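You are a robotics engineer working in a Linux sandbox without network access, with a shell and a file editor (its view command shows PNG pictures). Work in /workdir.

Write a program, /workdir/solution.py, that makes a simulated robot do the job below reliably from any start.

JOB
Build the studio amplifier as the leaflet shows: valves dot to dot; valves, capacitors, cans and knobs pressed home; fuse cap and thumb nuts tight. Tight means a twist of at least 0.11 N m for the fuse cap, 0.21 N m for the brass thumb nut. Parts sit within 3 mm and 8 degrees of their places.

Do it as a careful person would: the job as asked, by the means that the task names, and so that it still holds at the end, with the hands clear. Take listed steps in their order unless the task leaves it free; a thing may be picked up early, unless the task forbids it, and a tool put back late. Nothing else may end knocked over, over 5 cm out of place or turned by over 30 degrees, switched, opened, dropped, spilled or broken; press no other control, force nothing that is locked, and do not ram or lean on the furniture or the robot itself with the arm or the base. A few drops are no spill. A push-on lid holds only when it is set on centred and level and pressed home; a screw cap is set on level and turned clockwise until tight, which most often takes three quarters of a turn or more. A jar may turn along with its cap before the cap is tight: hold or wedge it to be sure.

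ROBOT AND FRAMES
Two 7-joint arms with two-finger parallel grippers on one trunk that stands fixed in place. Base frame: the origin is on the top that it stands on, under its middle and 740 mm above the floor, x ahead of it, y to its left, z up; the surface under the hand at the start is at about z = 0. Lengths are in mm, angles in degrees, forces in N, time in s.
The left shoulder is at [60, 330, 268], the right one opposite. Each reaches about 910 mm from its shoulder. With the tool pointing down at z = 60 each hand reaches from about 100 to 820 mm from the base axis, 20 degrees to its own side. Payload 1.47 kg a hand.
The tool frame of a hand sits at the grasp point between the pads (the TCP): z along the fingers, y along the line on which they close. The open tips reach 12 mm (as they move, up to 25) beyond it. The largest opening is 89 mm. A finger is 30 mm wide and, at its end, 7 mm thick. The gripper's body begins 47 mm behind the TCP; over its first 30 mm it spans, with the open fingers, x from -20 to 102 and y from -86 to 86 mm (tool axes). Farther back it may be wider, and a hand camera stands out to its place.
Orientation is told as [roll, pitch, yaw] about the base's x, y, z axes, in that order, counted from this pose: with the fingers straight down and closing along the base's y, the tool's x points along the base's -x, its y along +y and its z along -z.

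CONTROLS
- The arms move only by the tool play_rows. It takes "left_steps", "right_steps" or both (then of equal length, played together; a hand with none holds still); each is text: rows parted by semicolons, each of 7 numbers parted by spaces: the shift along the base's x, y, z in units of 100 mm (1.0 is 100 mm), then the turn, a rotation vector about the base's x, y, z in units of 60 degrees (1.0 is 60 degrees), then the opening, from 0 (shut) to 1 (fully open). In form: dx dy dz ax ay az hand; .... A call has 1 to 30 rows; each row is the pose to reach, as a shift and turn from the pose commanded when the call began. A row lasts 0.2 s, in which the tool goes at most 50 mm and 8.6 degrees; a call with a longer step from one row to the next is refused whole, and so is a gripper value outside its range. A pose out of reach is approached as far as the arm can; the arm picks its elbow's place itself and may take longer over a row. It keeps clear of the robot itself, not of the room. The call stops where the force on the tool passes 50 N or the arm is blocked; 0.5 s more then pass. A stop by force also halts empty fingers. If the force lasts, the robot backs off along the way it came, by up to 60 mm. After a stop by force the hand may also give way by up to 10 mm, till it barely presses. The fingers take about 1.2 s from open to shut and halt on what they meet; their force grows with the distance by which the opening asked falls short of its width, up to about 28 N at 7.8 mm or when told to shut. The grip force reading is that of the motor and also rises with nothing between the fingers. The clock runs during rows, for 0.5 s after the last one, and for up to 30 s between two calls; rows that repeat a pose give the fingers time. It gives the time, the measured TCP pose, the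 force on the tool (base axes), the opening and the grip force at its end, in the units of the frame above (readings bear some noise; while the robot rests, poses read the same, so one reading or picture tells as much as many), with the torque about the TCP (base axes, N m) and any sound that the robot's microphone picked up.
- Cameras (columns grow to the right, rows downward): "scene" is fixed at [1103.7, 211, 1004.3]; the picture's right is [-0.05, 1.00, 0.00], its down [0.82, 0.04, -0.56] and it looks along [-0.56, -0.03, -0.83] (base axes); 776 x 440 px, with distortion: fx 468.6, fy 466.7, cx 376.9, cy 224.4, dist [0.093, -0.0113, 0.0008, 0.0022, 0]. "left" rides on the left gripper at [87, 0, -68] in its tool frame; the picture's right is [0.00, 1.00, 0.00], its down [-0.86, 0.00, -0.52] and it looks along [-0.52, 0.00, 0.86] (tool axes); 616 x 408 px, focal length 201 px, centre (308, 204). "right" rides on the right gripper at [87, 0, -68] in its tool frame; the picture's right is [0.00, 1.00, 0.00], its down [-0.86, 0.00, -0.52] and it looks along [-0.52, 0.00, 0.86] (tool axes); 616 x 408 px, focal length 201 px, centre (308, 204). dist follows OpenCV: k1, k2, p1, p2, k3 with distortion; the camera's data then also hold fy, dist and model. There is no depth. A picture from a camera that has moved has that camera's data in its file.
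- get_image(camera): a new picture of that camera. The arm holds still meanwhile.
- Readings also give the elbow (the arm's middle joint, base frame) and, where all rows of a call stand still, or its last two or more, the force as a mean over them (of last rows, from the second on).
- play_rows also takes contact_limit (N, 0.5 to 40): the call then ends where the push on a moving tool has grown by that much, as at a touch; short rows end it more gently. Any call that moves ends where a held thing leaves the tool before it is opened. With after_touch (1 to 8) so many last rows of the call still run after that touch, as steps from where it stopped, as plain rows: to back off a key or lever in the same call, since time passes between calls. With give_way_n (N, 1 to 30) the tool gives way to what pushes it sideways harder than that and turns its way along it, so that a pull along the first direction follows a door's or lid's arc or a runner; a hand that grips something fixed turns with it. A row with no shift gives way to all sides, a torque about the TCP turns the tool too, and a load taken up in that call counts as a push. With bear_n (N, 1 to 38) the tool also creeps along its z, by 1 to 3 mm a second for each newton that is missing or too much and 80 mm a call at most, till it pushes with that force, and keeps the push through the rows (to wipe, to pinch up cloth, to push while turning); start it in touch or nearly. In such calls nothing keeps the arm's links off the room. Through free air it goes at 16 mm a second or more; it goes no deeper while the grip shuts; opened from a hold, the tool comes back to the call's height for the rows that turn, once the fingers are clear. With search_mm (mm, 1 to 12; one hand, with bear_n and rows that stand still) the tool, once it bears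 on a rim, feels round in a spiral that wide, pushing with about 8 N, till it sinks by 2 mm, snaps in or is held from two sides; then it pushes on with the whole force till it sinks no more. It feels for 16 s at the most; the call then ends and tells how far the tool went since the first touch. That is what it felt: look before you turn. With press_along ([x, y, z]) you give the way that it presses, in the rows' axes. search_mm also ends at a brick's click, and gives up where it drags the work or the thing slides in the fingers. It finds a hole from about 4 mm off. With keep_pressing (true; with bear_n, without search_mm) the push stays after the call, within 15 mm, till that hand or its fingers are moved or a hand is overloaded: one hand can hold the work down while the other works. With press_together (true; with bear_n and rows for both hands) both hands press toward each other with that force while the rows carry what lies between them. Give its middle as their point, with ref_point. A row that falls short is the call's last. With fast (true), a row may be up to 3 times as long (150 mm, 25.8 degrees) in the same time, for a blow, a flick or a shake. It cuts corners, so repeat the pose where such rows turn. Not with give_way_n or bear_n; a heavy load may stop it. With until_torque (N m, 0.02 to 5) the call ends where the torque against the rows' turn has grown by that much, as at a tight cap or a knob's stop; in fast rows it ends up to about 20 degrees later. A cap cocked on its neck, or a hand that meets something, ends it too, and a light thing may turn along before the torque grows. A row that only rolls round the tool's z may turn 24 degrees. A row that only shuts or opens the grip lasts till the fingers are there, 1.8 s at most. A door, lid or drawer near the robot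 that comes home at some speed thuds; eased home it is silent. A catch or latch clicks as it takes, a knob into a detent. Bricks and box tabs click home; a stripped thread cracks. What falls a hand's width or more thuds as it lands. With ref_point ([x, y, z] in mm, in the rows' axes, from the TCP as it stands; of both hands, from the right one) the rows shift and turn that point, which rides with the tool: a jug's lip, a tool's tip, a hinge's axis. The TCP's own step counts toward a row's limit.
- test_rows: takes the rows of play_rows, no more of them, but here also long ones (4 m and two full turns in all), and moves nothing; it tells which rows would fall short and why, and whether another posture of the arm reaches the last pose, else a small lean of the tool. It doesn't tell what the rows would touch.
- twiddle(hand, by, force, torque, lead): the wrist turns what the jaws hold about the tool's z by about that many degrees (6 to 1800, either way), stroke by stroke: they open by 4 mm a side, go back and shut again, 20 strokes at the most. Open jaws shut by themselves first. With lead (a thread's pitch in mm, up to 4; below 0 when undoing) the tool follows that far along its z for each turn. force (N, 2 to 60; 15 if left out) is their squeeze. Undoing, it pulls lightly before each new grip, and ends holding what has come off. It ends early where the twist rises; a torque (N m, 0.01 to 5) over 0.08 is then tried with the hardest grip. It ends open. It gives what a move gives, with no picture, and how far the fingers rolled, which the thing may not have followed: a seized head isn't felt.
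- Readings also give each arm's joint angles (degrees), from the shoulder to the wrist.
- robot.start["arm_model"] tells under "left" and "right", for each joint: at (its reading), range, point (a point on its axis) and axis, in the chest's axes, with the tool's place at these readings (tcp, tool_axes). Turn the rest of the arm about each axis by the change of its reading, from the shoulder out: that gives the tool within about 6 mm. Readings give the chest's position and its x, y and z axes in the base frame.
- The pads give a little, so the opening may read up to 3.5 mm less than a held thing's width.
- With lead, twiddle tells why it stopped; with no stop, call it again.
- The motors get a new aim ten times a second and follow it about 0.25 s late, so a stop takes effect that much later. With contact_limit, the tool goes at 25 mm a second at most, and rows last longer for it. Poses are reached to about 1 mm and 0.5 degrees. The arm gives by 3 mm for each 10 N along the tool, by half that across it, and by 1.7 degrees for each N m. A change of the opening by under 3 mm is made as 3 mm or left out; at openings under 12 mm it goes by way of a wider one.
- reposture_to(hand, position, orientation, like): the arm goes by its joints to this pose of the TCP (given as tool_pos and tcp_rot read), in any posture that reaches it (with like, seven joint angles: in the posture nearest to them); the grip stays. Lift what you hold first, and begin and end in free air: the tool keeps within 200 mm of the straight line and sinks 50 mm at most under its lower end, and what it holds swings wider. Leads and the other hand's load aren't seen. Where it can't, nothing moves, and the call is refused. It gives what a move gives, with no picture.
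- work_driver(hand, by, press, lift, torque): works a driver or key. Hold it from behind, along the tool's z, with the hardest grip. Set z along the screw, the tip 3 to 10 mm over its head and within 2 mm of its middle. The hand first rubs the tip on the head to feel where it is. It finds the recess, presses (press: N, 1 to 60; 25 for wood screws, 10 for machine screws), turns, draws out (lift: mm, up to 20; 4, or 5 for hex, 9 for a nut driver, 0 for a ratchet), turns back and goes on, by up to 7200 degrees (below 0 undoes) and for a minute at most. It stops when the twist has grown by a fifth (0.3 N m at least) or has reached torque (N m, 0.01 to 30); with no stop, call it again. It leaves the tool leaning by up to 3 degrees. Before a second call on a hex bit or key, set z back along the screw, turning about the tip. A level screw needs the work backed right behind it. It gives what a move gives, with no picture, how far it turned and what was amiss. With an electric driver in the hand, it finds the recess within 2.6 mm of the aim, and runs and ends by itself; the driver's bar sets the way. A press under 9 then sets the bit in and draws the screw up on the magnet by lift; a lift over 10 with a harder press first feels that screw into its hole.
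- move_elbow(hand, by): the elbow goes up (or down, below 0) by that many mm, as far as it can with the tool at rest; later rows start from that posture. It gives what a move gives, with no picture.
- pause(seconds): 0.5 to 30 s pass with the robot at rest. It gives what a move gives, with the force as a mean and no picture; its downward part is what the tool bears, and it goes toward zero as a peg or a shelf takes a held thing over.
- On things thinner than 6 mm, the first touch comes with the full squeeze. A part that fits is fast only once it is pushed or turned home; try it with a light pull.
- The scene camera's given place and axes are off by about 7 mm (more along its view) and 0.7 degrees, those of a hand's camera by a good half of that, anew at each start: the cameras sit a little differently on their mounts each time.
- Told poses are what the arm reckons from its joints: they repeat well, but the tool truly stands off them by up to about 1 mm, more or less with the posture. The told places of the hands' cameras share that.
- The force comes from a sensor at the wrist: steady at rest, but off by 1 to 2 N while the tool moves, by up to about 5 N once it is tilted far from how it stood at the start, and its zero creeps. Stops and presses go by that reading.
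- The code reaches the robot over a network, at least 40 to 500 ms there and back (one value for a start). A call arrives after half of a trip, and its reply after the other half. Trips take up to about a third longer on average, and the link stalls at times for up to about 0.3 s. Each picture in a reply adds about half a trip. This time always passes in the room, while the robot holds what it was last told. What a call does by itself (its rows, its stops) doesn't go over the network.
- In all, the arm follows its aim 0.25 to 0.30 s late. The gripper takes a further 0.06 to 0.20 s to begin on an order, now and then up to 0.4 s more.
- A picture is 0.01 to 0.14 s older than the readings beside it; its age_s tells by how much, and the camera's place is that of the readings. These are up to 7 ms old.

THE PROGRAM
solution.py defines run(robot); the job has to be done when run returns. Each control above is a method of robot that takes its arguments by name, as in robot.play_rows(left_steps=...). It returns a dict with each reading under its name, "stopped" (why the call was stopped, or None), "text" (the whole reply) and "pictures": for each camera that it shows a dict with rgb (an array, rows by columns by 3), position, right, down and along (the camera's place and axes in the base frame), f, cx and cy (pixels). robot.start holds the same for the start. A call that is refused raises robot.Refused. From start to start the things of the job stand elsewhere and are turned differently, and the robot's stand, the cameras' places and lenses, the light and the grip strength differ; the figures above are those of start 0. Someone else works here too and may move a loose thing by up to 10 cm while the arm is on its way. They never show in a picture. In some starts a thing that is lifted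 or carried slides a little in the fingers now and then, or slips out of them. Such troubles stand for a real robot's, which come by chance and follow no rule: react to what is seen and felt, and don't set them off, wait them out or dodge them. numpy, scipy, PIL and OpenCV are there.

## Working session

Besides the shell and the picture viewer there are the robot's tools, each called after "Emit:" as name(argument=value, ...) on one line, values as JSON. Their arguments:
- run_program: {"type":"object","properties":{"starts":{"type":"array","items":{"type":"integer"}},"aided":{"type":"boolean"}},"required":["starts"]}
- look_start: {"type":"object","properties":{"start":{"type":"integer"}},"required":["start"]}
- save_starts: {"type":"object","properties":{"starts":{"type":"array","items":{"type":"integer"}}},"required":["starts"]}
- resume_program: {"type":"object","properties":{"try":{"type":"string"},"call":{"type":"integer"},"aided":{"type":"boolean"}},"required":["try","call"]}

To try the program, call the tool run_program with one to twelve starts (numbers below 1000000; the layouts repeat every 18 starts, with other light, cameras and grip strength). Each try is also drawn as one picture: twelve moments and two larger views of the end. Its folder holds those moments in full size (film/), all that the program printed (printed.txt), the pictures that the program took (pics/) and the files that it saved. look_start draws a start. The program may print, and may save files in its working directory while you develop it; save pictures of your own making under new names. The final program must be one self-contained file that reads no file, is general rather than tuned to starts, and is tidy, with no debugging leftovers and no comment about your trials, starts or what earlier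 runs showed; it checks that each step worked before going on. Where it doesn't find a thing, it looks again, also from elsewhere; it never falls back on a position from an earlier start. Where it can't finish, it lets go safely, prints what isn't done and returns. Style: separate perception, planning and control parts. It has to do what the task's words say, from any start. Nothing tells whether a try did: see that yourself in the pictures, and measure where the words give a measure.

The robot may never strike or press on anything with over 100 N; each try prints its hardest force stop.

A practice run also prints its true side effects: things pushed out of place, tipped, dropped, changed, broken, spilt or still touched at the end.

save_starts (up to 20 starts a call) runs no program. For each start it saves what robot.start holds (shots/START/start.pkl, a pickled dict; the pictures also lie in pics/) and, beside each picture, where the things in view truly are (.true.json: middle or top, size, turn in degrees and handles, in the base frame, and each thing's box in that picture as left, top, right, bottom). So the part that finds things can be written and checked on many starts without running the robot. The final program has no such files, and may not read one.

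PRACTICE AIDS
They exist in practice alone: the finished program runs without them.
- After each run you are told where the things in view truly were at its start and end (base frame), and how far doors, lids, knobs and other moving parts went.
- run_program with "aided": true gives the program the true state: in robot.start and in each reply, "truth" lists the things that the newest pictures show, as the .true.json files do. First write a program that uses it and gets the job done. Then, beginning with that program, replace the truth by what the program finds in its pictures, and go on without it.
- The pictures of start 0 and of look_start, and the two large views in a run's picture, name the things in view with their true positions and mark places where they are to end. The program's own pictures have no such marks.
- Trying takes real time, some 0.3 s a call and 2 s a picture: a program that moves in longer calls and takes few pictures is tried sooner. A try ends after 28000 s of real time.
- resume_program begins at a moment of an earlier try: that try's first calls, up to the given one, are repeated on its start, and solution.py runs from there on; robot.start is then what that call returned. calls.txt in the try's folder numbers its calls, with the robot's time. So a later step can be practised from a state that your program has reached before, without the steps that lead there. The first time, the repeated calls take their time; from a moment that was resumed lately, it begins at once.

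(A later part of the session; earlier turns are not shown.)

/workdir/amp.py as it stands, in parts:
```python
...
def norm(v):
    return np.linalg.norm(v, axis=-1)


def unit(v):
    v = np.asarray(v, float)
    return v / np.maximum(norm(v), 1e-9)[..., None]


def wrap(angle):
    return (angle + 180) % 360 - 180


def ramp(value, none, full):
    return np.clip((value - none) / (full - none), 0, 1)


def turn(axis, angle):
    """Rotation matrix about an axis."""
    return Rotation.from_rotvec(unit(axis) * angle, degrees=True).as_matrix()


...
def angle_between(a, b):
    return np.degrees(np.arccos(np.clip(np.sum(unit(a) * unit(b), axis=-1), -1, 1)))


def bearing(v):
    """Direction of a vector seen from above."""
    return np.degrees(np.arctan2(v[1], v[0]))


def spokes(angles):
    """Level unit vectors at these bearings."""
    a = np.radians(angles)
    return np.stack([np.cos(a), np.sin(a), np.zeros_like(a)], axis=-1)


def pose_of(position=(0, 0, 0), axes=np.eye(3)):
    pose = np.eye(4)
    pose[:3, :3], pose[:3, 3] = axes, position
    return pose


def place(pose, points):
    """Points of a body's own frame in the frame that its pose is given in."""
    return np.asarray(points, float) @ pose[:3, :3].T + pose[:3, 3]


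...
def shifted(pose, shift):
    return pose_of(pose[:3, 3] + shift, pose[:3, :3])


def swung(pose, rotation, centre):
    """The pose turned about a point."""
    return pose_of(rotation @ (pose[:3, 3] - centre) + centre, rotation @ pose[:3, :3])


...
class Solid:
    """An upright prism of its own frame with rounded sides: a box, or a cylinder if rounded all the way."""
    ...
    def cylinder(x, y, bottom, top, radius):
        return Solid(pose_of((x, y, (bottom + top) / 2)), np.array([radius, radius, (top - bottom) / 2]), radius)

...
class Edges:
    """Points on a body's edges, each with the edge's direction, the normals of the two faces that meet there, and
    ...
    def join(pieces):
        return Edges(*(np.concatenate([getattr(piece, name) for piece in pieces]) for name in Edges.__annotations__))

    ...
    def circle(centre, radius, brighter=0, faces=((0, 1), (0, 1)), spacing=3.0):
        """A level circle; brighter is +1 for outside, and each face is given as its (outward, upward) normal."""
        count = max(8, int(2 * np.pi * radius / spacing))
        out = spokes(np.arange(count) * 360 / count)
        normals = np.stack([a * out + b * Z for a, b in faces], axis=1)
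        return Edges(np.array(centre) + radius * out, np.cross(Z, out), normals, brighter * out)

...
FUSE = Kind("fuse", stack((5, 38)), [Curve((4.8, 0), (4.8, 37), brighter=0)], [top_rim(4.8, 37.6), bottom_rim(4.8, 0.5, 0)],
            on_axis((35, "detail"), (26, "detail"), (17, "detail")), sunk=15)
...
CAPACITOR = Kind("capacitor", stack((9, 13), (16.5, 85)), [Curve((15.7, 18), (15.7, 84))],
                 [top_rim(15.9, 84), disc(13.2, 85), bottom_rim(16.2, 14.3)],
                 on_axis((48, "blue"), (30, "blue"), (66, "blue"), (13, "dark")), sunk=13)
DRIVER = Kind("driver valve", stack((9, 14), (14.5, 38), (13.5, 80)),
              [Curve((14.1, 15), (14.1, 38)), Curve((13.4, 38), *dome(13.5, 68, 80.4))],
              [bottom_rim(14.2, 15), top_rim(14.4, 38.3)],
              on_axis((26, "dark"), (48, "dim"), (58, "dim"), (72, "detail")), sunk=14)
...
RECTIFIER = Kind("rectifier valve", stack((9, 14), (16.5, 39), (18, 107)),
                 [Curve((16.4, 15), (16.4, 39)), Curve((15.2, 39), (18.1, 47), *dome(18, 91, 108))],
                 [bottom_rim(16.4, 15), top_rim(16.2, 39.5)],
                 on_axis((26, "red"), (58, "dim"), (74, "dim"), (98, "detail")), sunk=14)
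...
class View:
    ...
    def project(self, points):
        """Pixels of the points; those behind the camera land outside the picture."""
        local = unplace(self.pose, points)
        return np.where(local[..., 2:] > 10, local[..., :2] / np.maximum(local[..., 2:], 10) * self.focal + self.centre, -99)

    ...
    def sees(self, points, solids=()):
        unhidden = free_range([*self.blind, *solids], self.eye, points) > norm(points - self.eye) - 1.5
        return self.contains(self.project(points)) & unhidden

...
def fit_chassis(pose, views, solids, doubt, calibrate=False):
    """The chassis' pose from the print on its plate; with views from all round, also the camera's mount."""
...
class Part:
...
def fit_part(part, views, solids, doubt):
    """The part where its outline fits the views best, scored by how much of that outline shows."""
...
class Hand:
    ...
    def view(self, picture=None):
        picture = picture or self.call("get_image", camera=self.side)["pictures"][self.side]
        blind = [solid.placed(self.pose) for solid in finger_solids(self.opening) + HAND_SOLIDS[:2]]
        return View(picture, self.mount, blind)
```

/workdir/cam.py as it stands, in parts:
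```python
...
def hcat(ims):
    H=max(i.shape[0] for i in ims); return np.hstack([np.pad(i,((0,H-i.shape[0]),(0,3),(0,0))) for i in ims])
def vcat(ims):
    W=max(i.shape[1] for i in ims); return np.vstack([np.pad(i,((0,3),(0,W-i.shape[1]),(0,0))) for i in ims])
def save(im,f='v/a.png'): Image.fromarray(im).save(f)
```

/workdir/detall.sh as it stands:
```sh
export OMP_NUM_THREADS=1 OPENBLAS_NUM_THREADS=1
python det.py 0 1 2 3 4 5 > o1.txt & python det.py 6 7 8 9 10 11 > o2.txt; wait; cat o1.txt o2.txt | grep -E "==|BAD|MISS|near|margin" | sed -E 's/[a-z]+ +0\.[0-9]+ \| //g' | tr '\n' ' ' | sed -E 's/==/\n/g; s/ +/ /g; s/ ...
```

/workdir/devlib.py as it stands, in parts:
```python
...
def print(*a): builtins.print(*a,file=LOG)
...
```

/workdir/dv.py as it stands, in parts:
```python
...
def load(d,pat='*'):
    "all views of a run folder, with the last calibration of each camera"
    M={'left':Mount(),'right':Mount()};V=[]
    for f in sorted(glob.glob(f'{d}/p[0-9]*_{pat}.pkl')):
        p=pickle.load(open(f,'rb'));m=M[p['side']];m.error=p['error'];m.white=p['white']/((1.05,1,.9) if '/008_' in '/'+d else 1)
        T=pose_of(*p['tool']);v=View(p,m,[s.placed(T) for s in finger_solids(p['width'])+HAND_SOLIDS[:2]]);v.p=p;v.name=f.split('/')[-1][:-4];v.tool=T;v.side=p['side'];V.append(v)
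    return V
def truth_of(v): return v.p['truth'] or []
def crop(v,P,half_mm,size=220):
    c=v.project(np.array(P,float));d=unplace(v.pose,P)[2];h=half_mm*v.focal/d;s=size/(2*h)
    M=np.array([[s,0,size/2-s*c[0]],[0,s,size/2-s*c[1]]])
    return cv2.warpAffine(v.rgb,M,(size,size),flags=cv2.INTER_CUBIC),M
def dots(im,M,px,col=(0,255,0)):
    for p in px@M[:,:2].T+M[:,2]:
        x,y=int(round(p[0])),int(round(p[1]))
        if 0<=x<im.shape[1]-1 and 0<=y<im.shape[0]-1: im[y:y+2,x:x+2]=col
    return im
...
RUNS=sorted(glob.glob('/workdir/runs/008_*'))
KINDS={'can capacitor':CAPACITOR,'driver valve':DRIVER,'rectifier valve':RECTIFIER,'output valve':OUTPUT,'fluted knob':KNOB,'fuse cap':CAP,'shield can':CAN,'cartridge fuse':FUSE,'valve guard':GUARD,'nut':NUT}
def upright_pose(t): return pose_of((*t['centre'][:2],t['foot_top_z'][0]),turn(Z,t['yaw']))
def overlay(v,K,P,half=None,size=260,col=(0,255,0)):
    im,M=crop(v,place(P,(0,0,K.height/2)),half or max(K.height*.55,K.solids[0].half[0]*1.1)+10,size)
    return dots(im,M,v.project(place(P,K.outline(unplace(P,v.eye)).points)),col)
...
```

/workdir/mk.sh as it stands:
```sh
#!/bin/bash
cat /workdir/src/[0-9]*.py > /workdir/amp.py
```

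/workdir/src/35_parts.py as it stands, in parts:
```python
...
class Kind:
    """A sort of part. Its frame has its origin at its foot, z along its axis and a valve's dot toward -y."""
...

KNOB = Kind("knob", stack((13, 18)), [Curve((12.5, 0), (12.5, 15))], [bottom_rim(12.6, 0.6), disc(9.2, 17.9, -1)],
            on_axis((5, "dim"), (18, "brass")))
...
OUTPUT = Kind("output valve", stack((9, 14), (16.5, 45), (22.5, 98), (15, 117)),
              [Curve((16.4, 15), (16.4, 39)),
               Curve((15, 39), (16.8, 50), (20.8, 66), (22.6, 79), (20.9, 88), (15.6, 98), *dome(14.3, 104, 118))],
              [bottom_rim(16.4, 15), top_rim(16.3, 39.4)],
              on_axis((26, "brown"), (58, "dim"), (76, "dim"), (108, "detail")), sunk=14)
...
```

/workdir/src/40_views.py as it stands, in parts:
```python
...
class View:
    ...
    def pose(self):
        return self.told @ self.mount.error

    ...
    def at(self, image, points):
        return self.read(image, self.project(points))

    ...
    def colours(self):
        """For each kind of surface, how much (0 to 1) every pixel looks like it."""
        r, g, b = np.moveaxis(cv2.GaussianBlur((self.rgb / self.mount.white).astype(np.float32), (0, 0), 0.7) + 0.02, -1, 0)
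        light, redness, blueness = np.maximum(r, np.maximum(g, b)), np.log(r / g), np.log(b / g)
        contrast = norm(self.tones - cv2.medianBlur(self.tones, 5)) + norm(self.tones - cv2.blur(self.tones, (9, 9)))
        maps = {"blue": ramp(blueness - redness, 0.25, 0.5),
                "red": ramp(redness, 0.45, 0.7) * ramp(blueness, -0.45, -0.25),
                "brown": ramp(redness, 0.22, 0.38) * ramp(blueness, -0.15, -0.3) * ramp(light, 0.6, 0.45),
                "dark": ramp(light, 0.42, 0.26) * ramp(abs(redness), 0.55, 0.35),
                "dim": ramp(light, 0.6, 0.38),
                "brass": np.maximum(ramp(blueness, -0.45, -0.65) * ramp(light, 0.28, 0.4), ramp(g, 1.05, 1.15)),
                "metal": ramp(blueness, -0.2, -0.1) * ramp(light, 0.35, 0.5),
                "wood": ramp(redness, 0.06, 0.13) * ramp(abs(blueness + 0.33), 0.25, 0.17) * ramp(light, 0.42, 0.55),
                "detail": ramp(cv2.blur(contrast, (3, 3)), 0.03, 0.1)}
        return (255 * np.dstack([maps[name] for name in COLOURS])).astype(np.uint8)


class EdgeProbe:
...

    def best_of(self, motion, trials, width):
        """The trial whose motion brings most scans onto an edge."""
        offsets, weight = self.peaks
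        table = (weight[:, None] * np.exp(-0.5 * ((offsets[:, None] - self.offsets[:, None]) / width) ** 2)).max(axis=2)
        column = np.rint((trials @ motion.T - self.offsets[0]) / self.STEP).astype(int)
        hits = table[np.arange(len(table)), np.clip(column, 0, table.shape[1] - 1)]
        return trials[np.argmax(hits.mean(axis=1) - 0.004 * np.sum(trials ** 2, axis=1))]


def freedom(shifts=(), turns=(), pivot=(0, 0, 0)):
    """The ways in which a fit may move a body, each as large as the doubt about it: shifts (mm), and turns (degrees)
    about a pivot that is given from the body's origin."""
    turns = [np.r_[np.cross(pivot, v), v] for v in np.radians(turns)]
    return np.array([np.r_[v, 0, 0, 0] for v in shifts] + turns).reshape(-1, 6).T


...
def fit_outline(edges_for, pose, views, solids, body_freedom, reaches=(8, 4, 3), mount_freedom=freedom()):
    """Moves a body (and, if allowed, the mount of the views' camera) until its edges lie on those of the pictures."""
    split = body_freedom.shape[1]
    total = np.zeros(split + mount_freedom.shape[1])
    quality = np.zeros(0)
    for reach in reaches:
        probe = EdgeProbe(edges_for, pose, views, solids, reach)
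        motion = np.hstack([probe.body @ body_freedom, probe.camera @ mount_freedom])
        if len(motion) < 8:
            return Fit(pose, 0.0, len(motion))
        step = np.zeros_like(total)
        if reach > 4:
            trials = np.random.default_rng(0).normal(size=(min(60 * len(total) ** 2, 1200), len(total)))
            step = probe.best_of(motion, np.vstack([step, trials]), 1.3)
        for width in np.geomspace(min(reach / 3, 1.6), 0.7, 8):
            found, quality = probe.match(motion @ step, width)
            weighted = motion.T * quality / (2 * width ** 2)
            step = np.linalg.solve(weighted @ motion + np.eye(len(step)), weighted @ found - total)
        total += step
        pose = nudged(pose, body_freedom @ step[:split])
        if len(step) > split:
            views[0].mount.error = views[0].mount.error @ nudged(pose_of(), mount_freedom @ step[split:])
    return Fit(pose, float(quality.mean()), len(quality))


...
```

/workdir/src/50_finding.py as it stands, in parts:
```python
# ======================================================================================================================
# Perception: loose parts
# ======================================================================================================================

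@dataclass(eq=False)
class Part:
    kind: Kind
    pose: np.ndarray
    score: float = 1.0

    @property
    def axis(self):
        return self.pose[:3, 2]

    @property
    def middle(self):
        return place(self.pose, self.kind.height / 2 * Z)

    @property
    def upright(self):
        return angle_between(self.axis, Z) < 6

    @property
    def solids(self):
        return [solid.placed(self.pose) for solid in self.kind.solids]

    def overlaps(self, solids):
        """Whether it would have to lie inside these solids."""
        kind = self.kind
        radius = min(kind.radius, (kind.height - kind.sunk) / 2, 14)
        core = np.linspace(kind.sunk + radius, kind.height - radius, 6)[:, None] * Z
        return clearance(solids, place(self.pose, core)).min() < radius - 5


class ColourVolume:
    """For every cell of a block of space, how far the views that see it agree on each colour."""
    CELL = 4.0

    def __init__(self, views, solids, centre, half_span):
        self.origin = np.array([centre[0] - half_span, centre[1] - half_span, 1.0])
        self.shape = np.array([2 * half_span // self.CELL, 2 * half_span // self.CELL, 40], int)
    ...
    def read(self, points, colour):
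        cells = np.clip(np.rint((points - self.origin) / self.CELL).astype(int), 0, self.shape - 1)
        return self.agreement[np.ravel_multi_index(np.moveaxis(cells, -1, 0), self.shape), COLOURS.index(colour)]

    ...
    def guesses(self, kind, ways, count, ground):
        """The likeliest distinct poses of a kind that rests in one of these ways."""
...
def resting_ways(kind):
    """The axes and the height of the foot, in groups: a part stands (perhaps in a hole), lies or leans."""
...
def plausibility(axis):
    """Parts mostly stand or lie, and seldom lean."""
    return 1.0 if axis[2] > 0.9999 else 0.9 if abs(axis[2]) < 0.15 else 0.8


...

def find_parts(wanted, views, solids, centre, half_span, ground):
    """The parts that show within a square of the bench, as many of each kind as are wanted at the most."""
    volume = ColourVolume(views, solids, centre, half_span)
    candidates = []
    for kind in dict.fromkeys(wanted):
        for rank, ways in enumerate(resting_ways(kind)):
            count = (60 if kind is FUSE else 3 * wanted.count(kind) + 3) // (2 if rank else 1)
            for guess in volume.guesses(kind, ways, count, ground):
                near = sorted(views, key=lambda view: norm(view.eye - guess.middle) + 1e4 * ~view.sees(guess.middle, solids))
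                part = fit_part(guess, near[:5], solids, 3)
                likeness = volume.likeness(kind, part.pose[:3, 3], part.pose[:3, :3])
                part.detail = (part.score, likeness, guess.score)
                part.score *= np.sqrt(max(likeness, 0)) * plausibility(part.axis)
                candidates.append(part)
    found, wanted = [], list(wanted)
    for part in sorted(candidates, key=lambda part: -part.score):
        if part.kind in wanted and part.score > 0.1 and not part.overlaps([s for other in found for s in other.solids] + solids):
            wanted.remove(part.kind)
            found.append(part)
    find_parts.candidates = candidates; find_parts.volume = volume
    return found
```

```bash
cd /workdir && cat > t.py <<'E'
from dv import *
R=[]
for d,K,name,c in((RUNS[1],DRIVER,'driver',(398,-79,14)),(RUNS[2],DRIVER,'driver',(443,-92,14)),(RUNS[10],DRIVER,'driver',(420,-80,14)),(RUNS[8],RECTIFIER,'rect',(216,54,51)),(RUNS[2],RECTIFIER,'rect',(90,69,18))):
    c=np.array(c,float);V=[v for v in load(d)[2:] if v.side=='right' and v.sees(c)]
    V.sort(key=lambda v:norm(v.eye-c));V=V[:7]
    tr=[t for t in pickle.load(open(d+'/start.pkl','rb'))['truth'] if norm(t['centre']-c)<2][0];print(tr,[v.name for v in V])
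    best=[]
    for yaw in range(0,360,15):
        A=turn(Z,yaw)@turn(Y,tr['tilt']);p=fit_part(Part(K,pose_of(c-A[:,2]*K.height/2,A)),V[:5],[],3);best.append(p)
    best.sort(key=lambda p:-p.score);print([(round(p.score,2),round(bearing(p.axis)),(p.middle-c).round(1)) for p in best[:4]])
    R.append(hcat([overlay(v,K,best[0].pose,size=260) for v in V]))
save(vcat(R))
E
python t.py
```

```text
{'name': 'driver valve', 'centre': [398.0, -79.0, 14.0], 'size': [29.0, 29.0, 80.0], 'yaw': -52.0, 'tilt': 92, 'foot_top_z': [-3.0, 32.0]} ['p018_r_drivervalve', 'p017_r_drivervalve', 'p020_r_drivervalve', 'p023_r_outputvalve', 'p019_r_drivervalve', 'p016_r_cancapacitor', 'p009_r_survey']
[(0.42, 52, array([-0.3, -0.7,  1. ])), (0.41, 52, array([-0.3, -0.6,  1. ])), (0.26, -130, array([-1.5, -1.4, -0.1])), (0.25, -130, array([-1.5, -1.4, -0. ]))]
{'name': 'driver valve', 'centre': [443.0, -92.0, 14.0], 'size': [29.0, 29.0, 80.0], 'yaw': -33.0, 'tilt': 92, 'foot_top_z': [-7.0, 36.0]} ['p019_r_drivervalve', 'p020_r_drivervalve', 'p017_r_drivervalve', 'p014_r_cancapacitor', 'p018_r_drivervalve', 'p023_r_outputvalve', 'p009_r_survey']
[(0.36, 55, array([-0.6, -0.6,  0.9])), (0.36, 55, array([-0.5, -0.6,  0.9])), (0.26, -124, array([-1.4, -2.3,  0.3])), (0.25, 64, array([-0.4, -1. , -0.3]))]
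{'name': 'driver valve', 'centre': [420.0, -80.0, 14.0], 'size': [29.0, 29.0, 80.0], 'yaw': -52.0, 'tilt': 92, 'foot_top_z': [-3.0, 32.0]} ['p019_r_drivervalve', 'p020_r_drivervalve', 'p013_r_cancapacitor', 'p018_r_drivervalve', 'p017_r_drivervalve', 'p024_r_outputvalve', 'p009_r_survey']
[(0.49, 53, array([-0.3,  0.3,  0.6])), (0.49, 53, array([-0.3,  0.4,  0.6])), (0.31, -127, array([-2.2, -2.2,  0.4])), (0.31, -128, array([-2. , -1.9,  0.3]))]
{'name': 'rectifier valve', 'centre': [216.0, 54.0, 51.0], 'size': [36.0, 36.0, 107.0], 'yaw': 137.0, 'tilt': 27, 'foot_top_z': [-5.0, 107.0]} ['p021_r_rectifiervalve', 'p024_r_outputvalve', 'p023_r_outputvalve', 'p008_r_survey', 'p022_r_outputvalve', 'p003_r_cal', 'p006_r_cal']
[(0.32, 50, array([ 0.3, -0.2, -0.7])), (0.32, 50, array([ 0.6,  0.1, -0.1])), (0.32, 50, array([ 0.5, -0. , -0.3])), (0.31, 43, array([ 1. , -2.2,  0.1]))]
{'name': 'rectifier valve', 'centre': [90.0, 69.0, 18.0], 'size': [36.0, 36.0, 107.0], 'yaw': 47.0, 'tilt': 90, 'foot_top_z': [-6.0, 42.0]} ['p022_r_rectifiervalve', 'p021_r_rectifiervalve', 'p016_r_cancapacitor', 'p025_r_outputvalve', 'p008_r_survey', 'p017_r_drivervalve', 'p023_r_outputvalve']
[(0.42, 137, array([0.7, 0. , 0.1])), (0.42, 137, array([0.6, 0.2, 0.1])), (0.42, 137, array([0.6, 0.2, 0.1])), (0.23, -42, array([-5.6,  6. , -0.6]))]
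```

View /workdir/v/a.png

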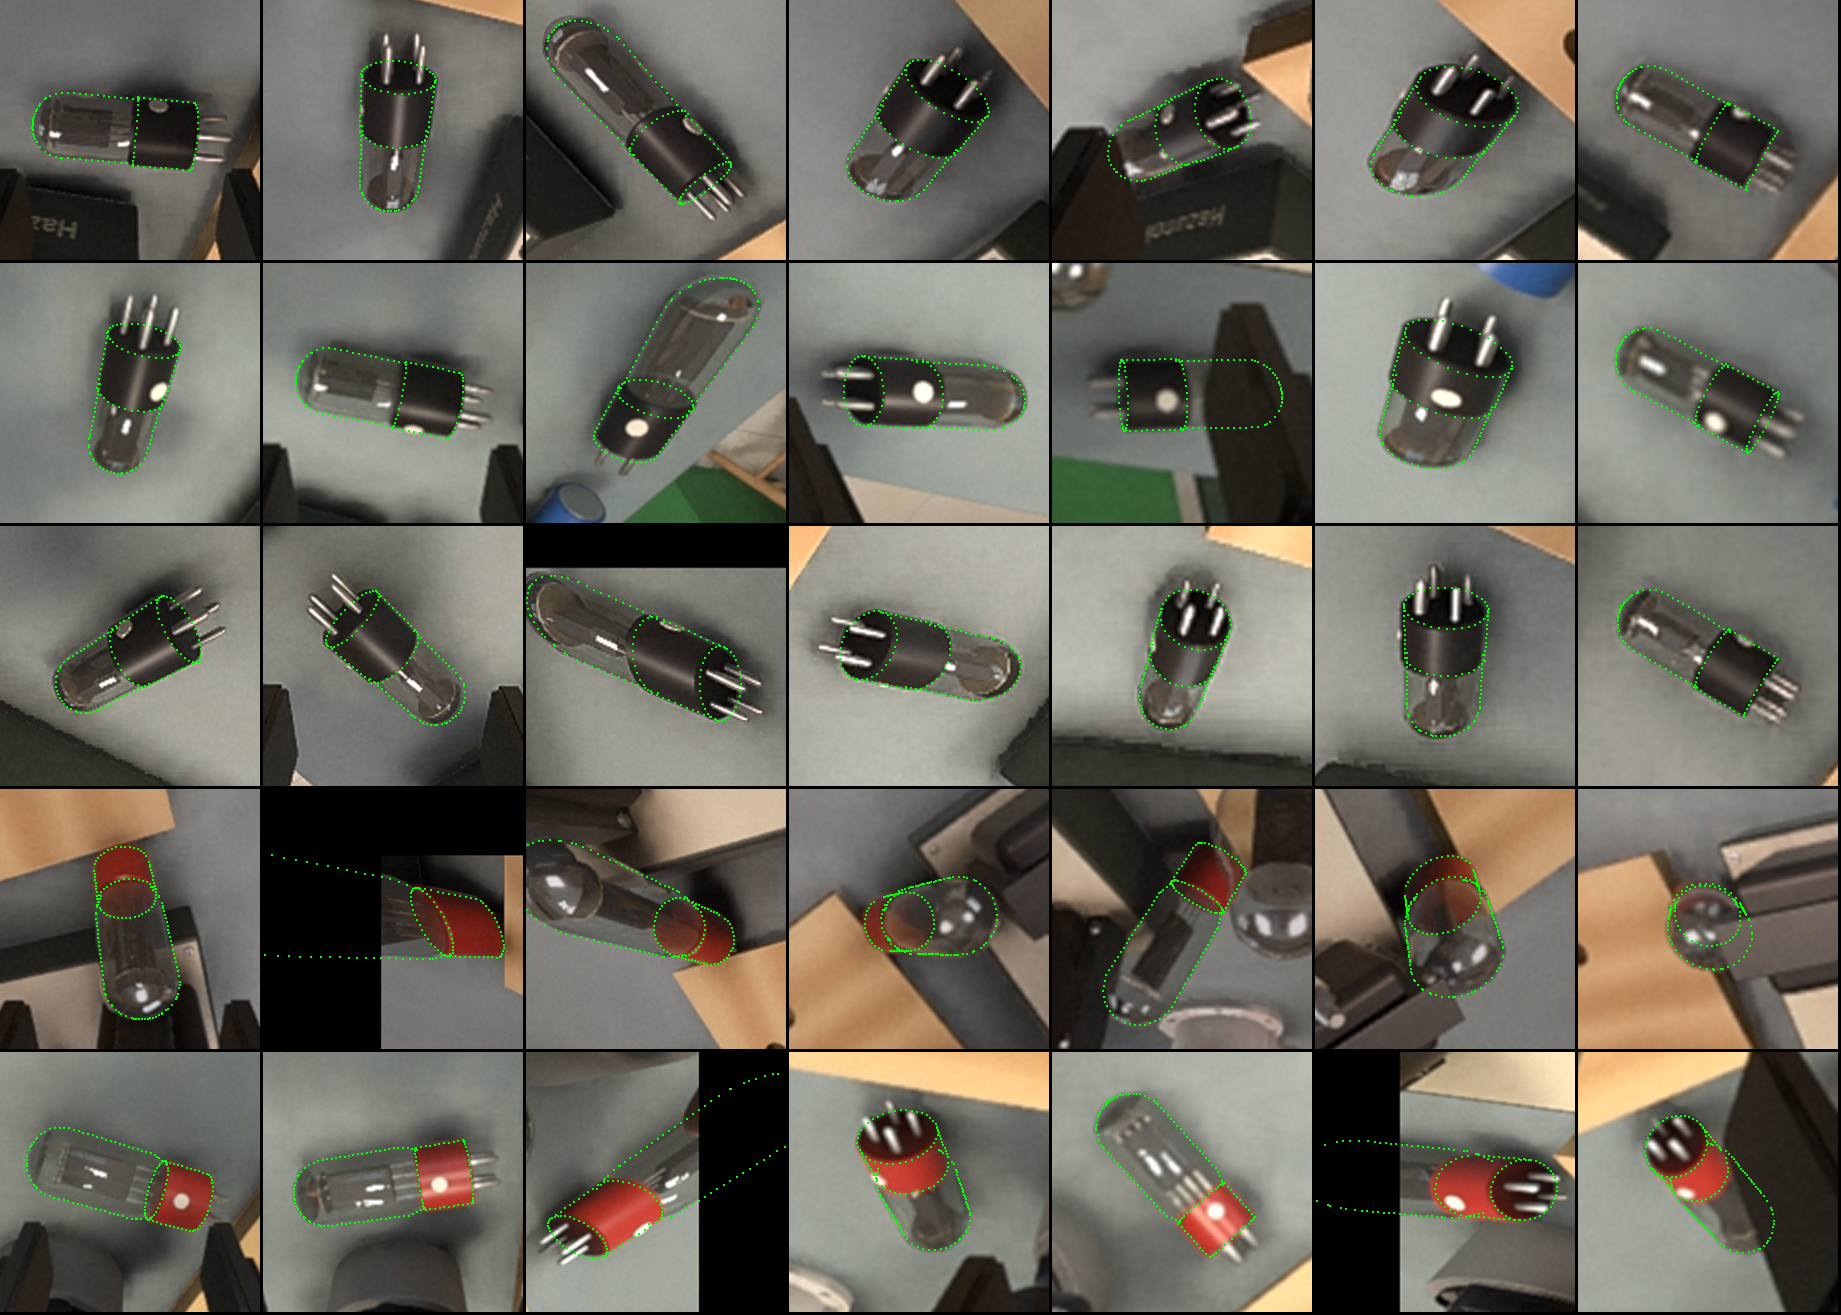

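```bash
cd /workdir && python - <<'E'
p='src/40_views.py';s=open(p).read()
i=s.index("    def best_of(");j=s.index("def freedom(")
s=s[:i]+'''    def search(self, motion):
        """The step whose motion brings most scans onto an edge, found by narrowing rounds of trials."""
        offsets, weight = self.peaks
        table = (weight[:, None] * np.exp(-0.5 * ((offsets[:, None] - self.offsets[:, None]) / 1.2) ** 2)).max(axis=2)
        chance, size = np.random.default_rng(0), motion.shape[1]
        best = np.zeros((1, size))
        for spread, count in ((1.2, 100 * size), (0.45, 8 * size), (0.2, 8 * size)):
            trials = np.vstack([best, (best + spread * chance.normal(size=(count, *best.shape))).reshape(-1, size)])
            column = np.rint((trials @ motion.T - self.offsets[0]) / self.STEP).astype(int)
            hits = table[np.arange(len(table)), np.clip(column, 0, table.shape[1] - 1)]
            best = trials[np.argsort(0.004 * np.sum(trials ** 2, axis=1) - hits.mean(axis=1))[:6]]
        return best[0]


'''+s[j:]
i=s.index("        step = np.zeros_like(total)");j=s.index("        for width in np.geomspace")
s=s[:i]+"        step = probe.search(motion) if reach > 4 else np.zeros_like(total)\n"+s[j:]
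open(p,'w').write(s)
p='src/50_finding.py';s=open(p).read()
i=s.index("def find_parts(")
s=s[:i]+'''def variants(part):
    """Poses that are easily mistaken for that of a lying or leaning part."""
    cue = place(part.pose, part.kind.cues[0][0])
    if abs(part.axis[2]) < 0.15:
        poses = [swung(part.pose, turn(Z, yaw), cue) for yaw in (0, 180)]
        poses = [shifted(pose, shift * part.axis) for pose in poses for shift in (-7, 0, 7)]
    else:
        poses = [swung(part.pose, turn(axis, 10), cue) for axis in spokes(np.arange(0, 360, 60))]
    return [Part(part.kind, pose) for pose in poses]


def find_parts(wanted, views, solids, centre, half_span, ground):
    """The parts that show within a square of the bench, as many of each kind as are wanted at the most."""
    volume = ColourVolume(views, solids, centre, half_span)

    def judge(guess):
        near = sorted(views, key=lambda view: norm(view.eye - guess.middle) + 1e4 * ~view.sees(guess.middle, solids))
        part = fit_part(guess, near[:5], solids, 3)
        likeness = volume.likeness(part.kind, part.pose[:3, 3], part.pose[:3, :3])
        part.detail = (part.score, likeness, guess.score)
        part.score *= np.sqrt(max(likeness, 0)) * plausibility(part.axis) * (not part.overlaps(solids))
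        return part

    candidates = []
    for kind in dict.fromkeys(wanted):
        for rank, ways in enumerate(resting_ways(kind)):
            count = (60 if kind is FUSE else 3 * wanted.count(kind) + 3) // (2 if rank else 1)
            parts = sorted(map(judge, volume.guesses(kind, ways, count, ground)), key=lambda part: -part.score)
            if rank and kind.height > 75:
                parts += [judge(guess) for part in parts[:2] if part.score > 0.08 for guess in variants(part)]
            candidates += parts
    found, wanted = [], list(wanted)
    for part in sorted(candidates, key=lambda part: -part.score):
        if part.kind in wanted and part.score > 0.1 and not part.overlaps([s for other in found for s in other.solids]):
            wanted.remove(part.kind)
            found.append(part)
    find_parts.candidates = candidates; find_parts.volume = volume
    return found


'''
open(p,'w').write(s)
E
./mk.sh; bash detall.sh
```

```text
 19 right 7 of 7 12.8s margin 0.22 0.05 
 19 left 10 of 10 9.6s margin 0.39 0.20 
 21 right 7 of 7 12.6s drive 0.26 BAD[24. 1.][384. -98. 14.][0.35 0.68 1. ]t91 MISSED driver valve [398.0, -79.0, 14.0] 92 views [433, 424, 468, 379, 316, 455, 474, 344] [0.31 0.38 0.3 0.26] [0.01 0.18 0.17 0.52] 0.14 near: 0.24[384. -98. 14.][0.33 0.69 0.7 ]t91 False | 0.23[383. -97. 14.][0.31 0.66 0.7 ]t90 False | 0.10[392. -85. 14.][0.16 0.48 0.71]t89 False | 0.25[384. -98. 15.][0.33 0.69 1. ]t92 False | 0.25[384. -98. 15.][0.33 0.69 1. ]t92 False | 0.24[384. -98. 15.][0.32 0.69 1. ]t92 False | 0.25[384. -98. 14.][0.34 0.68 1. ]t91 False | 0.26[384. -98. 14.][0.35 0.68 1. ]t91 False | 0.25[384. -98. 14.][0.33 0.68 1. ]t91 False margin 0.26 0.04 
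 21 left 10 of 10 8.6s margin 0.35 0.20 
 22 right 7 of 7 10.5s margin 0.24 0.05 
 22 left 10 of 10 7.5s margin 0.37 0.22 
 23 right 7 of 7 9.9s capac 0.35 BAD[3. 0.][ 309. -251. 18.][0.52 0.56 0.66]t90 | outpu 0.28 margin 0.28 0.08 
 23 left 10 of 10 9.2s margin 0.45 0.30 
 25 right 7 of 7 9.9s margin 0.35 0.05 
 25 left 10 of 10 8.1s margin 0.32 0.24 
 28 right 7 of 7 11.8s margin 0.23 0.09 
 28 left 10 of 10 8.3s margin 0.34 0.22 
 29 right 7 of 7 12.4s margin 0.35 0.02 
 29 left 10 of 10 9.5s margin 0.45 0.18 
 30 right 7 of 7 13.3s drive 0.29 BAD[4. 7.][ 374. -239. 16.][0.4 0.63 1. ]t86 margin 0.29 0.04 
 30 left 10 of 10 8.5s thumb 0.49 BAD[7. 0.][735. 308. 28.][0.54 0.8 0.8 ]t0 | fuse 0.37 margin 0.37 0.20 
 31 right 7 of 7 10.5s margin 0.19 0.02 
 31 left 10 of 10 7.3s margin 0.36 0.22 
 33 right 7 of 7 10.8s margin 0.29 0.06 
 33 left 10 of 10 8.9s margin 0.38 0.20 
 34 right 7 of 7 11.2s margin 0.26 0.03 
 34 left 10 of 10 8.7s margin 0.39 0.22 
 35 right 7 of 7 11.0s margin 0.39 0.08 
 35 left 10 of 10 8.6s margin 0.36 0.20 
```

```bash
cd /workdir && cat > t.py <<'E'
from dv import *
d=RUNS[1];c=np.array((398,-79,14.))
V=[v for v in load(d)[2:] if v.side=='right' and v.sees(c) and('cal' in v.name or 'survey' in v.name)]
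A=turn(Z,52)@turn(Y,92);P=pose_of(c-A[:,2]*40,A)
print([v.name for v in V])
for v in load(d)[2:]:
    print(v.name,[t['centre'] for t in truth_of(v) if t['name'].startswith('driver')]) if v.side=='right' else 0
save(hcat([overlay(v,DRIVER,P,80,size=220) for v in V]))
E
python t.py | head -20
```

```text
['p004_r_cal', 'p005_r_cal', 'p006_r_cal', 'p007_r_cal', 'p009_r_survey', 'p010_r_survey', 'p011_r_survey', 'p012_r_survey']
p003_r_cal [[398.0, -79.0, 14.0], [349.0, -204.0, 40.0]]
p004_r_cal [[398.0, -79.0, 14.0], [349.0, -204.0, 40.0]]
p005_r_cal [[398.0, -79.0, 14.0], [349.0, -204.0, 40.0]]
p006_r_cal [[398.0, -79.0, 14.0], [349.0, -204.0, 40.0]]
p007_r_cal [[398.0, -79.0, 14.0], [349.0, -204.0, 40.0]]
p008_r_survey [[398.0, -79.0, 14.0], [349.0, -204.0, 40.0]]
p009_r_survey [[398.0, -79.0, 14.0], [349.0, -204.0, 40.0]]
p010_r_survey [[398.0, -79.0, 14.0], [349.0, -204.0, 40.0]]
p011_r_survey [[398.0, -79.0, 14.0], [349.0, -204.0, 40.0]]
p012_r_survey [[398.0, -79.0, 14.0], [349.0, -204.0, 40.0]]
p013_r_cancapacitor [[398.0, -79.0, 14.0], [349.0, -204.0, 40.0]]
p014_r_cancapacitor [[398.0, -79.0, 14.0], [349.0, -204.0, 40.0]]
p015_r_cancapacitor [[398.0, -79.0, 14.0], [349.0, -204.0, 40.0]]
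p016_r_cancapacitor [[398.0, -79.0, 14.0], [349.0, -204.0, 40.0]]
p017_r_drivervalve [[398.0, -79.0, 14.0], [349.0, -204.0, 40.0]]
p018_r_drivervalve [[398.0, -79.0, 14.0], [349.0, -204.0, 40.0]]
p019_r_drivervalve [[398.0, -79.0, 14.0], [349.0, -204.0, 40.0]]
p020_r_drivervalve [[398.0, -79.0, 14.0], [349.0, -204.0, 40.0]]
p021_r_rectifiervalve [[398.0, -79.0, 14.0], [349.0, -204.0, 40.0]]
```

View /workdir/v/a.png

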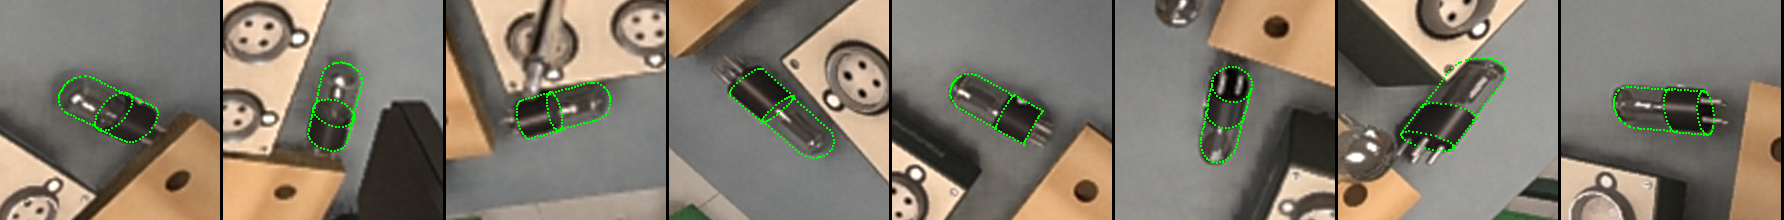

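```bash
cd /workdir && cat >> det.py <<'E'
        if 'DBG' in __import__('os').environ and side=='right':
            for p in find_parts.candidates:
                if p.kind is DRIVER: print(round(p.score,2),p.middle,p.axis,np.array(p.detail))
            p=[p for p in F if p.kind is DRIVER][-1];save(hcat([overlay(v,DRIVER,p.pose,80,size=220) for v in W if v.sees(p.middle)]))
E
DBG=1 python det.py 1 | grep -v near | head -40
```

```text
== 21 right 7 of 7 9.8s
   recti 0.44 | capac 0.42 | capac 0.41 | outpu 0.41 | outpu 0.39 | drive 0.36 | drive 0.26 BAD[24.  1.][384. -98.  14.][0.35 0.68 1.  ]t91
   false: drive 0.21[ 94. -76.  46.][0.3  0.51 0.56]t0 | drive 0.12[ 298. -250.   25.][0.2  0.58 0.73]t65 | capac 0.09[ 305. -262.   42.][0.13 0.5  0.5 ]t0
   MISSED driver valve [398.0, -79.0, 14.0] 92 views [433, 424, 468, 379, 316, 455, 474, 344] [0.31 0.38 0.3  0.26] [0.01 0.18 0.17 0.52] 0.14
   margin 0.26 0.046861988
0.35 [ 347.97 -203.97   40.  ] [0. 0. 1.] [0.4  0.77 0.74]
0.21 [ 93.98 -76.34  46.  ] [0. 0. 1.] [0.3  0.51 0.56]
0.16 [ 344.44 -194.27   40.  ] [0. 0. 1.] [0.19 0.67 0.71]
0.08 [ 350.73 -218.53   40.  ] [0. 0. 1.] [0.11 0.6  0.56]
0.05 [399.17 -26.91  40.  ] [0. 0. 1.] [0.07 0.42 0.6 ]
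0.04 [434.63   8.7   40.  ] [0. 0. 1.] [0.07 0.33 0.58]
0.04 [365.32 -60.45  40.  ] [0. 0. 1.] [0.07 0.34 0.66]
0.0 [373.01 -27.35  40.  ] [0. 0. 1.] [0.13 0.05 0.64]
0.0 [221.64  68.56  40.  ] [0. 0. 1.] [0.09 0.55 0.56]
0.24 [383.71 -98.4   14.47] [ 0.59  0.81 -0.02] [0.33 0.69 0.7 ]
0.23 [382.99 -97.04  14.1 ] [0.64 0.77 0.  ] [0.31 0.66 0.7 ]
0.1 [392.06 -85.41  13.86] [0.3  0.95 0.01] [0.16 0.48 0.71]
0.0 [373.31 -94.21  14.41] [-0.44 -0.9   0.01] [0.14 0.53 0.71]
0.25 [383.65 -98.44  14.55] [ 0.59  0.8  -0.03] [0.33 0.69 1.  ]
0.25 [383.62 -98.37  14.54] [ 0.6   0.8  -0.03] [0.33 0.69 1.  ]
0.24 [383.66 -98.39  14.58] [ 0.6   0.8  -0.03] [0.32 0.69 1.  ]
0.0 [ 370.81 -121.08   15.2 ] [-0.48 -0.88 -0.02] [ 0.18 -0.02  1.  ]
0.0 [ 370.51 -120.85   14.62] [-0.48 -0.88  0.  ] [0.19 0.06 1.  ]
0.0 [ 368.63 -119.74   14.69] [-0.56 -0.83 -0.02] [0.24 0.05 1.  ]
0.25 [383.78 -98.17  14.26] [ 0.6   0.8  -0.01] [0.34 0.68 1.  ]
0.26 [383.78 -98.16  14.31] [ 0.6   0.8  -0.01] [0.35 0.68 1.  ]
0.25 [383.84 -98.09  14.28] [ 0.6   0.8  -0.01] [0.33 0.68 1.  ]
0.0 [ 367.94 -120.07   14.76] [-0.59 -0.81 -0.01] [ 0.17 -0.02  1.  ]
0.0 [ 367.16 -119.66   14.29] [-0.59 -0.81  0.  ] [ 0.18 -0.01  1.  ]
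0.0 [ 368.07 -120.04   14.67] [-0.58 -0.82 -0.01] [ 0.21 -0.02  1.  ]
0.27 [ 346.77 -202.77   41.69] [-0.05  0.03  1.  ] [0.4  0.71 0.74]
0.22 [ 346.33 -200.2    41.14] [-0.07  0.21  0.98] [0.33 0.73 0.77]
0.16 [ 347.82 -202.03   33.79] [ 0.35 -0.38  0.85] [0.24 0.67 0.75]
0.12 [ 298.16 -250.45   24.85] [-0.36  0.83  0.42] [0.2  0.58 0.73]
0.36 [ 347.34 -203.48   40.93] [0.01 0.   1.  ] [0.43 0.71 1.  ]
0.29 [ 347.93 -203.83   40.4 ] [0.03 0.   1.  ] [0.42 0.76 1.  ]
0.29 [ 347.75 -203.75   40.59] [0.02 0.   1.  ] [0.41 0.77 1.  ]
0.27 [ 347.02 -203.21   41.21] [-0.01  0.01  1.  ] [0.41 0.71 1.  ]
0.27 [ 346.71 -202.66   41.81] [-0.03  0.03  1.  ] [0.41 0.71 1.  ]
0.35 [ 347.05 -203.23   41.18] [-0.01  0.    1.  ] [0.41 0.71 1.  ]
```

View /workdir/v/a.png

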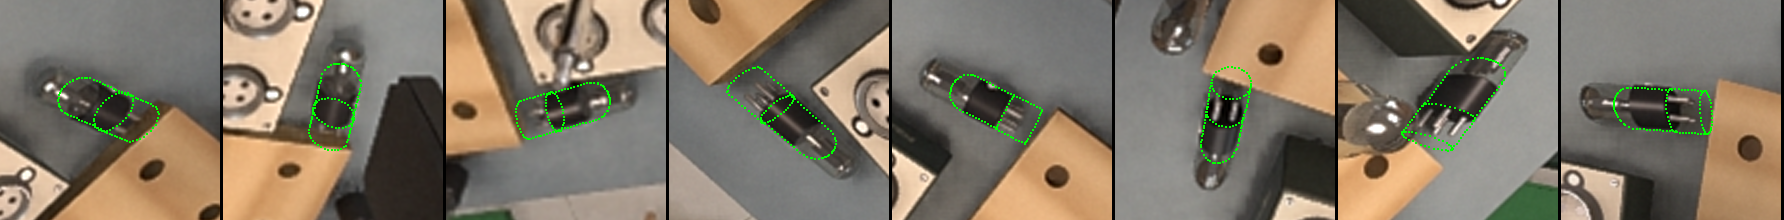

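```bash
cd /workdir && python - <<'E'
p='src/40_views.py';s=open(p).read()
s=s.replace('"dark": ramp(light, 0.42, 0.26)','"dark": ramp(light, 0.45, 0.16)')
open(p,'w').write(s)
p='src/50_finding.py';s=open(p).read()
s=s.replace("for shift in (-7, 0, 7)]","for shift in (-24, -6, 6, 24)]")
s+='''# ======================================================================================================================
# Perception: which way round a part is
# ======================================================================================================================

def mark_contrast(part, views, solids, spot, around, normal):
    """For each turn of the part about its axis, how much brighter a spot on it shows than its surroundings."""
    angles = np.arange(0, 360, 1.0)
    turns = Rotation.from_euler("z", angles[:, None], degrees=True).as_matrix().transpose(0, 2, 1)
    points, normals = place(part.pose, np.vstack([spot, around]) @ turns), normal @ turns @ part.pose[:3, :3].T
    total, weights = np.zeros(360), np.full(360, 0.15)
    for view in views:
        sight = view.eye - points[:, 0]
        weight = ramp(np.sum(unit(sight) * normals, axis=1), 0.12, 0.6) * np.minimum(1, 170 / norm(sight)) ** 2
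        weight *= view.sees(points[:, 0], solids)
        inside, outside = np.split(view.at(view.tones, points)[..., 0], [len(spot)], axis=1)
        total += weight * (inside.mean(axis=1) - outside.mean(axis=1) - np.sign(spot[0, 2] - 20) * 0.3 * inside.std(axis=1))
        weights += weight
    return total / weights


def peak_of(values):
    """The middle (degrees) and the height of the highest hump of values that run once round."""
    best = int(np.argmax(values))
    offsets = np.arange(-12, 13)
    weights = np.maximum(values[(best + offsets) % 360] - 0.6 * values[best], 1e-9)
    return best + weights @ offsets / weights.sum(), values[best]


def read_dot(part, views, solids):
    """The valve with its frame turned so that its white dot lies toward -y, or None if no dot shows."""
    radius = part.kind.solids[1].half[0]

    def patch(sizes):
        flat = np.concatenate([size * spokes(np.arange(0, 360, 30)) for size in sizes])
        return radius * spokes(np.degrees(flat[:, 0] / radius) - 90) + (DOT_HEIGHT + flat[:, 1:2]) * Z

    angle, contrast = peak_of(mark_contrast(part, views, solids, patch([1.2, 2.8]), patch([6, 7]), -Y))
    part.detail = contrast
    return Part(part.kind, part.pose @ pose_of(axes=turn(Z, angle)), part.score) if contrast > 0.12 else None


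def read_pointer(part, views, solids):
    """The knob with its frame turned so that its pointer lies toward +y, or None if no pointer shows."""
    line = np.array([(0, y, 17.9) for y in np.arange(3.5, 8.1, 0.75)])
    angle, contrast = peak_of(-mark_contrast(part, views, solids, line, np.vstack([line + 1.8 * X, line - 1.8 * X]), Z))
    part.detail = contrast
    return Part(part.kind, part.pose @ pose_of(axes=turn(Z, angle)), part.score) if contrast > 0.03 else None


'''
s=s.replace(" - np.sign(spot[0, 2] - 20) * 0.3 * inside.std(axis=1))",")")
open(p,'w').write(s)
p='src/35_parts.py';s=open(p).read()
s=s.replace("KNOB = Kind(","DOT_HEIGHT = 29.0\nKNOB = Kind(");open(p,'w').write(s)
E
./mk.sh; cat > t.py <<'E'
from dv import *
res={};ims=[]
for d in RUNS:
    V=load(d);tr=pickle.load(open(d+'/start.pkl','rb'))['truth']
    for t in tr:
        K=KINDS.get(t['name'])
        if K not in(DRIVER,OUTPUT,RECTIFIER,KNOB) or t['tilt']>2: continue
        P=upright_pose(t);c=np.array(t['centre'])
        W=[v for v in V[2:] if v.sees(c) and norm(c-v.eye)<260 and (v.side=='right')==(c[0]<520)]
        if len(W)<2: continue
        sol=[Solid.cylinder(*u['centre'][:2],0,u['foot_top_z'][1],u['size'][0]/2) for u in tr if u is not t and u['size'][0]<50]
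        p=fit_part(Part(K,P),W,sol,2);q=(read_pointer if K is KNOB else read_dot)(p,W,sol)
        e=wrap(bearing(q.pose[:3,0])-t['yaw']) if q else 999
        res.setdefault(K.name,[]).append((e,p.detail))
        if K is not KNOB and q and len(ims)<400:
            v=min(W,key=lambda v:angle_between(v.eye-c,-P[:3,1]));r=K.solids[1].half[0]
            a,h=np.meshgrid(np.arange(-14,14,.25),np.arange(42,14,-.25));pts=r*spokes(np.degrees(a/r)-90)+h[...,None]*Z
            if angle_between(v.eye-c,-P[:3,1])<58: ims.append((K.name,v.at(v.rgb,place(q.pose,pts))))
for k,r in res.items():
    r=np.array(r);print(k,'err',r[:,0].round(1).tolist(),'\n  con',r[:,1].round(2).tolist())
save(vcat([hcat([im for n,im in ims if n==k][:12]) for k in res if k!='knob']))
E
python t.py
```

```text
driver valve err [0.9, 2.4, -1.0, 1.0, 1.5, -0.7, 0.3, -2.6, -0.4, -1.1, 0.1, -4.4, 0.3, -0.0, -0.5, 1.6, 0.5, 1.1, 0.2, 1.4] 
  con [0.51, 0.3, 0.56, 0.4, 0.4, 0.37, 0.42, 0.42, 0.27, 0.6, 0.31, 0.17, 0.46, 0.33, 0.77, 0.39, 0.45, 0.36, 0.49, 0.89]
output valve err [0.1, 0.4, 0.0, 1.3, -0.8, 0.1, 0.5, 0.4, 2.0, 0.1, 2.1, -0.1, 0.0, 4.3, 1.6, 0.4, 1.5, 1.2, 1.1, 0.9, -0.5, -0.3, 0.1, -0.9] 
  con [0.4, 0.33, 0.39, 0.43, 0.33, 0.46, 0.38, 0.46, 0.48, 0.32, 0.47, 0.42, 0.44, 0.25, 0.5, 0.4, 0.42, 0.35, 0.49, 0.68, 0.53, 0.43, 0.42, 0.48]
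knob err [-3.2, -18.2, -1.2, 2.4, 1.0, -0.9, 1.4, -1.3, -3.8, -0.8, 2.1, 0.3, 6.3, 2.7, -10.6, -6.9, 2.1, 0.6, 1.4, 1.6, 0.6, 2.5, 2.2, -0.3, 3.5, 0.1, 3.8, -2.9, 2.4, 0.5, -1.9, 0.5, -0.6, -6.2, 14.8, 4.1] 
  con [0.32, 0.08, 0.22, 0.18, 0.17, 0.16, 0.38, 0.25, 0.12, 0.17, 0.18, 0.3, 0.18, 0.13, 0.07, 0.12, 0.28, 0.21, 0.2, 0.24, 0.21, 0.11, 0.2, 0.14, 0.25, 0.22, 0.14, 0.15, 0.21, 0.22, 0.21, 0.11, 0.16, 0.22, 0.12, 0.35]
rectifier valve err [-1.0, 1.4, 999.0, -1.6, -1.4, -0.1] 
  con [0.61, 0.43, 0.05, 0.47, 0.31, 0.43]
```

View /workdir/v/a.png

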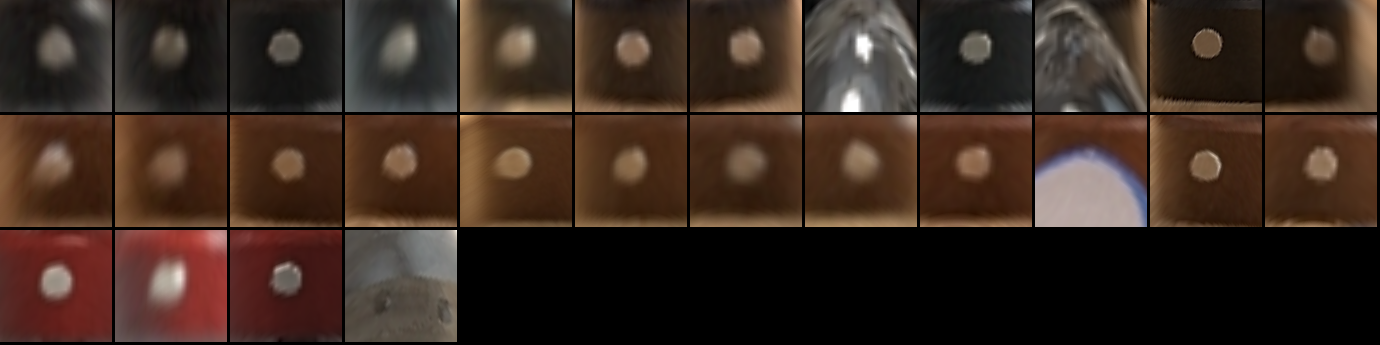

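```bash
cd /workdir && cat > t.py <<'E'
from dv import *
R=[]
for d in (RUNS[0],RUNS[1],RUNS[2],RUNS[4],RUNS[8],RUNS[11]):
    tr=[t for t in pickle.load(open(d+'/start.pkl','rb'))['truth'] if t['name']=='can capacitor' and t['tilt']>80][0]
    c=np.array(tr['centre'],float);V=[v for v in load(d)[2:] if v.side=='right' and v.sees(c)]
    V.sort(key=lambda v:norm(v.eye-c));V=V[:6]
    best=max((fit_part(Part(CAPACITOR,pose_of(c-(turn(Z,y)@X)*42.5,turn(Z,y)@turn(Y,90))),V[:5],[],3) for y in range(0,360,15)),key=lambda p:p.score)
    f=best.pose[:3,3];V=sorted([v for v in V if v.sees(f)],key=lambda v:norm(v.eye-f)*(1+angle_between(v.eye-f,-best.axis)/90))[:2]
    for v in V:
        im,M=crop(v,place(best.pose,(0,0,9)),24,300)
        E=Edges.join([Edges.circle((0,0,0),7,spacing=4),Edges.circle((0,0,13),7,spacing=4),Edges.circle((0,0,13),16.2,spacing=4)])
        R.append(dots(im,M,v.project(place(best.pose,E.points))))
V=[v for v in load(RUNS[2]) if 'cal' in v.name and v.side=='right'];C=fit_chassis(pose_of((400,138,0),turn(Z,45)),V,[],2).pose
u,w=np.meshgrid(np.arange(-90,90,.125),np.arange(95,-30,-.25)[:0].tolist()+np.arange(80,55,-.125).tolist()+np.arange(14,-14,-.125).tolist())
im=np.median([v.at(v.rgb,place(C,np.dstack([u,w,0*u+51]))) for v in V],axis=0).astype(np.uint8)
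im[:,::40][::6]=(0,255,0)
save(vcat([hcat(R[:6]),hcat(R[6:]),im]))
E
python t.py
```

```text
(no output)
```

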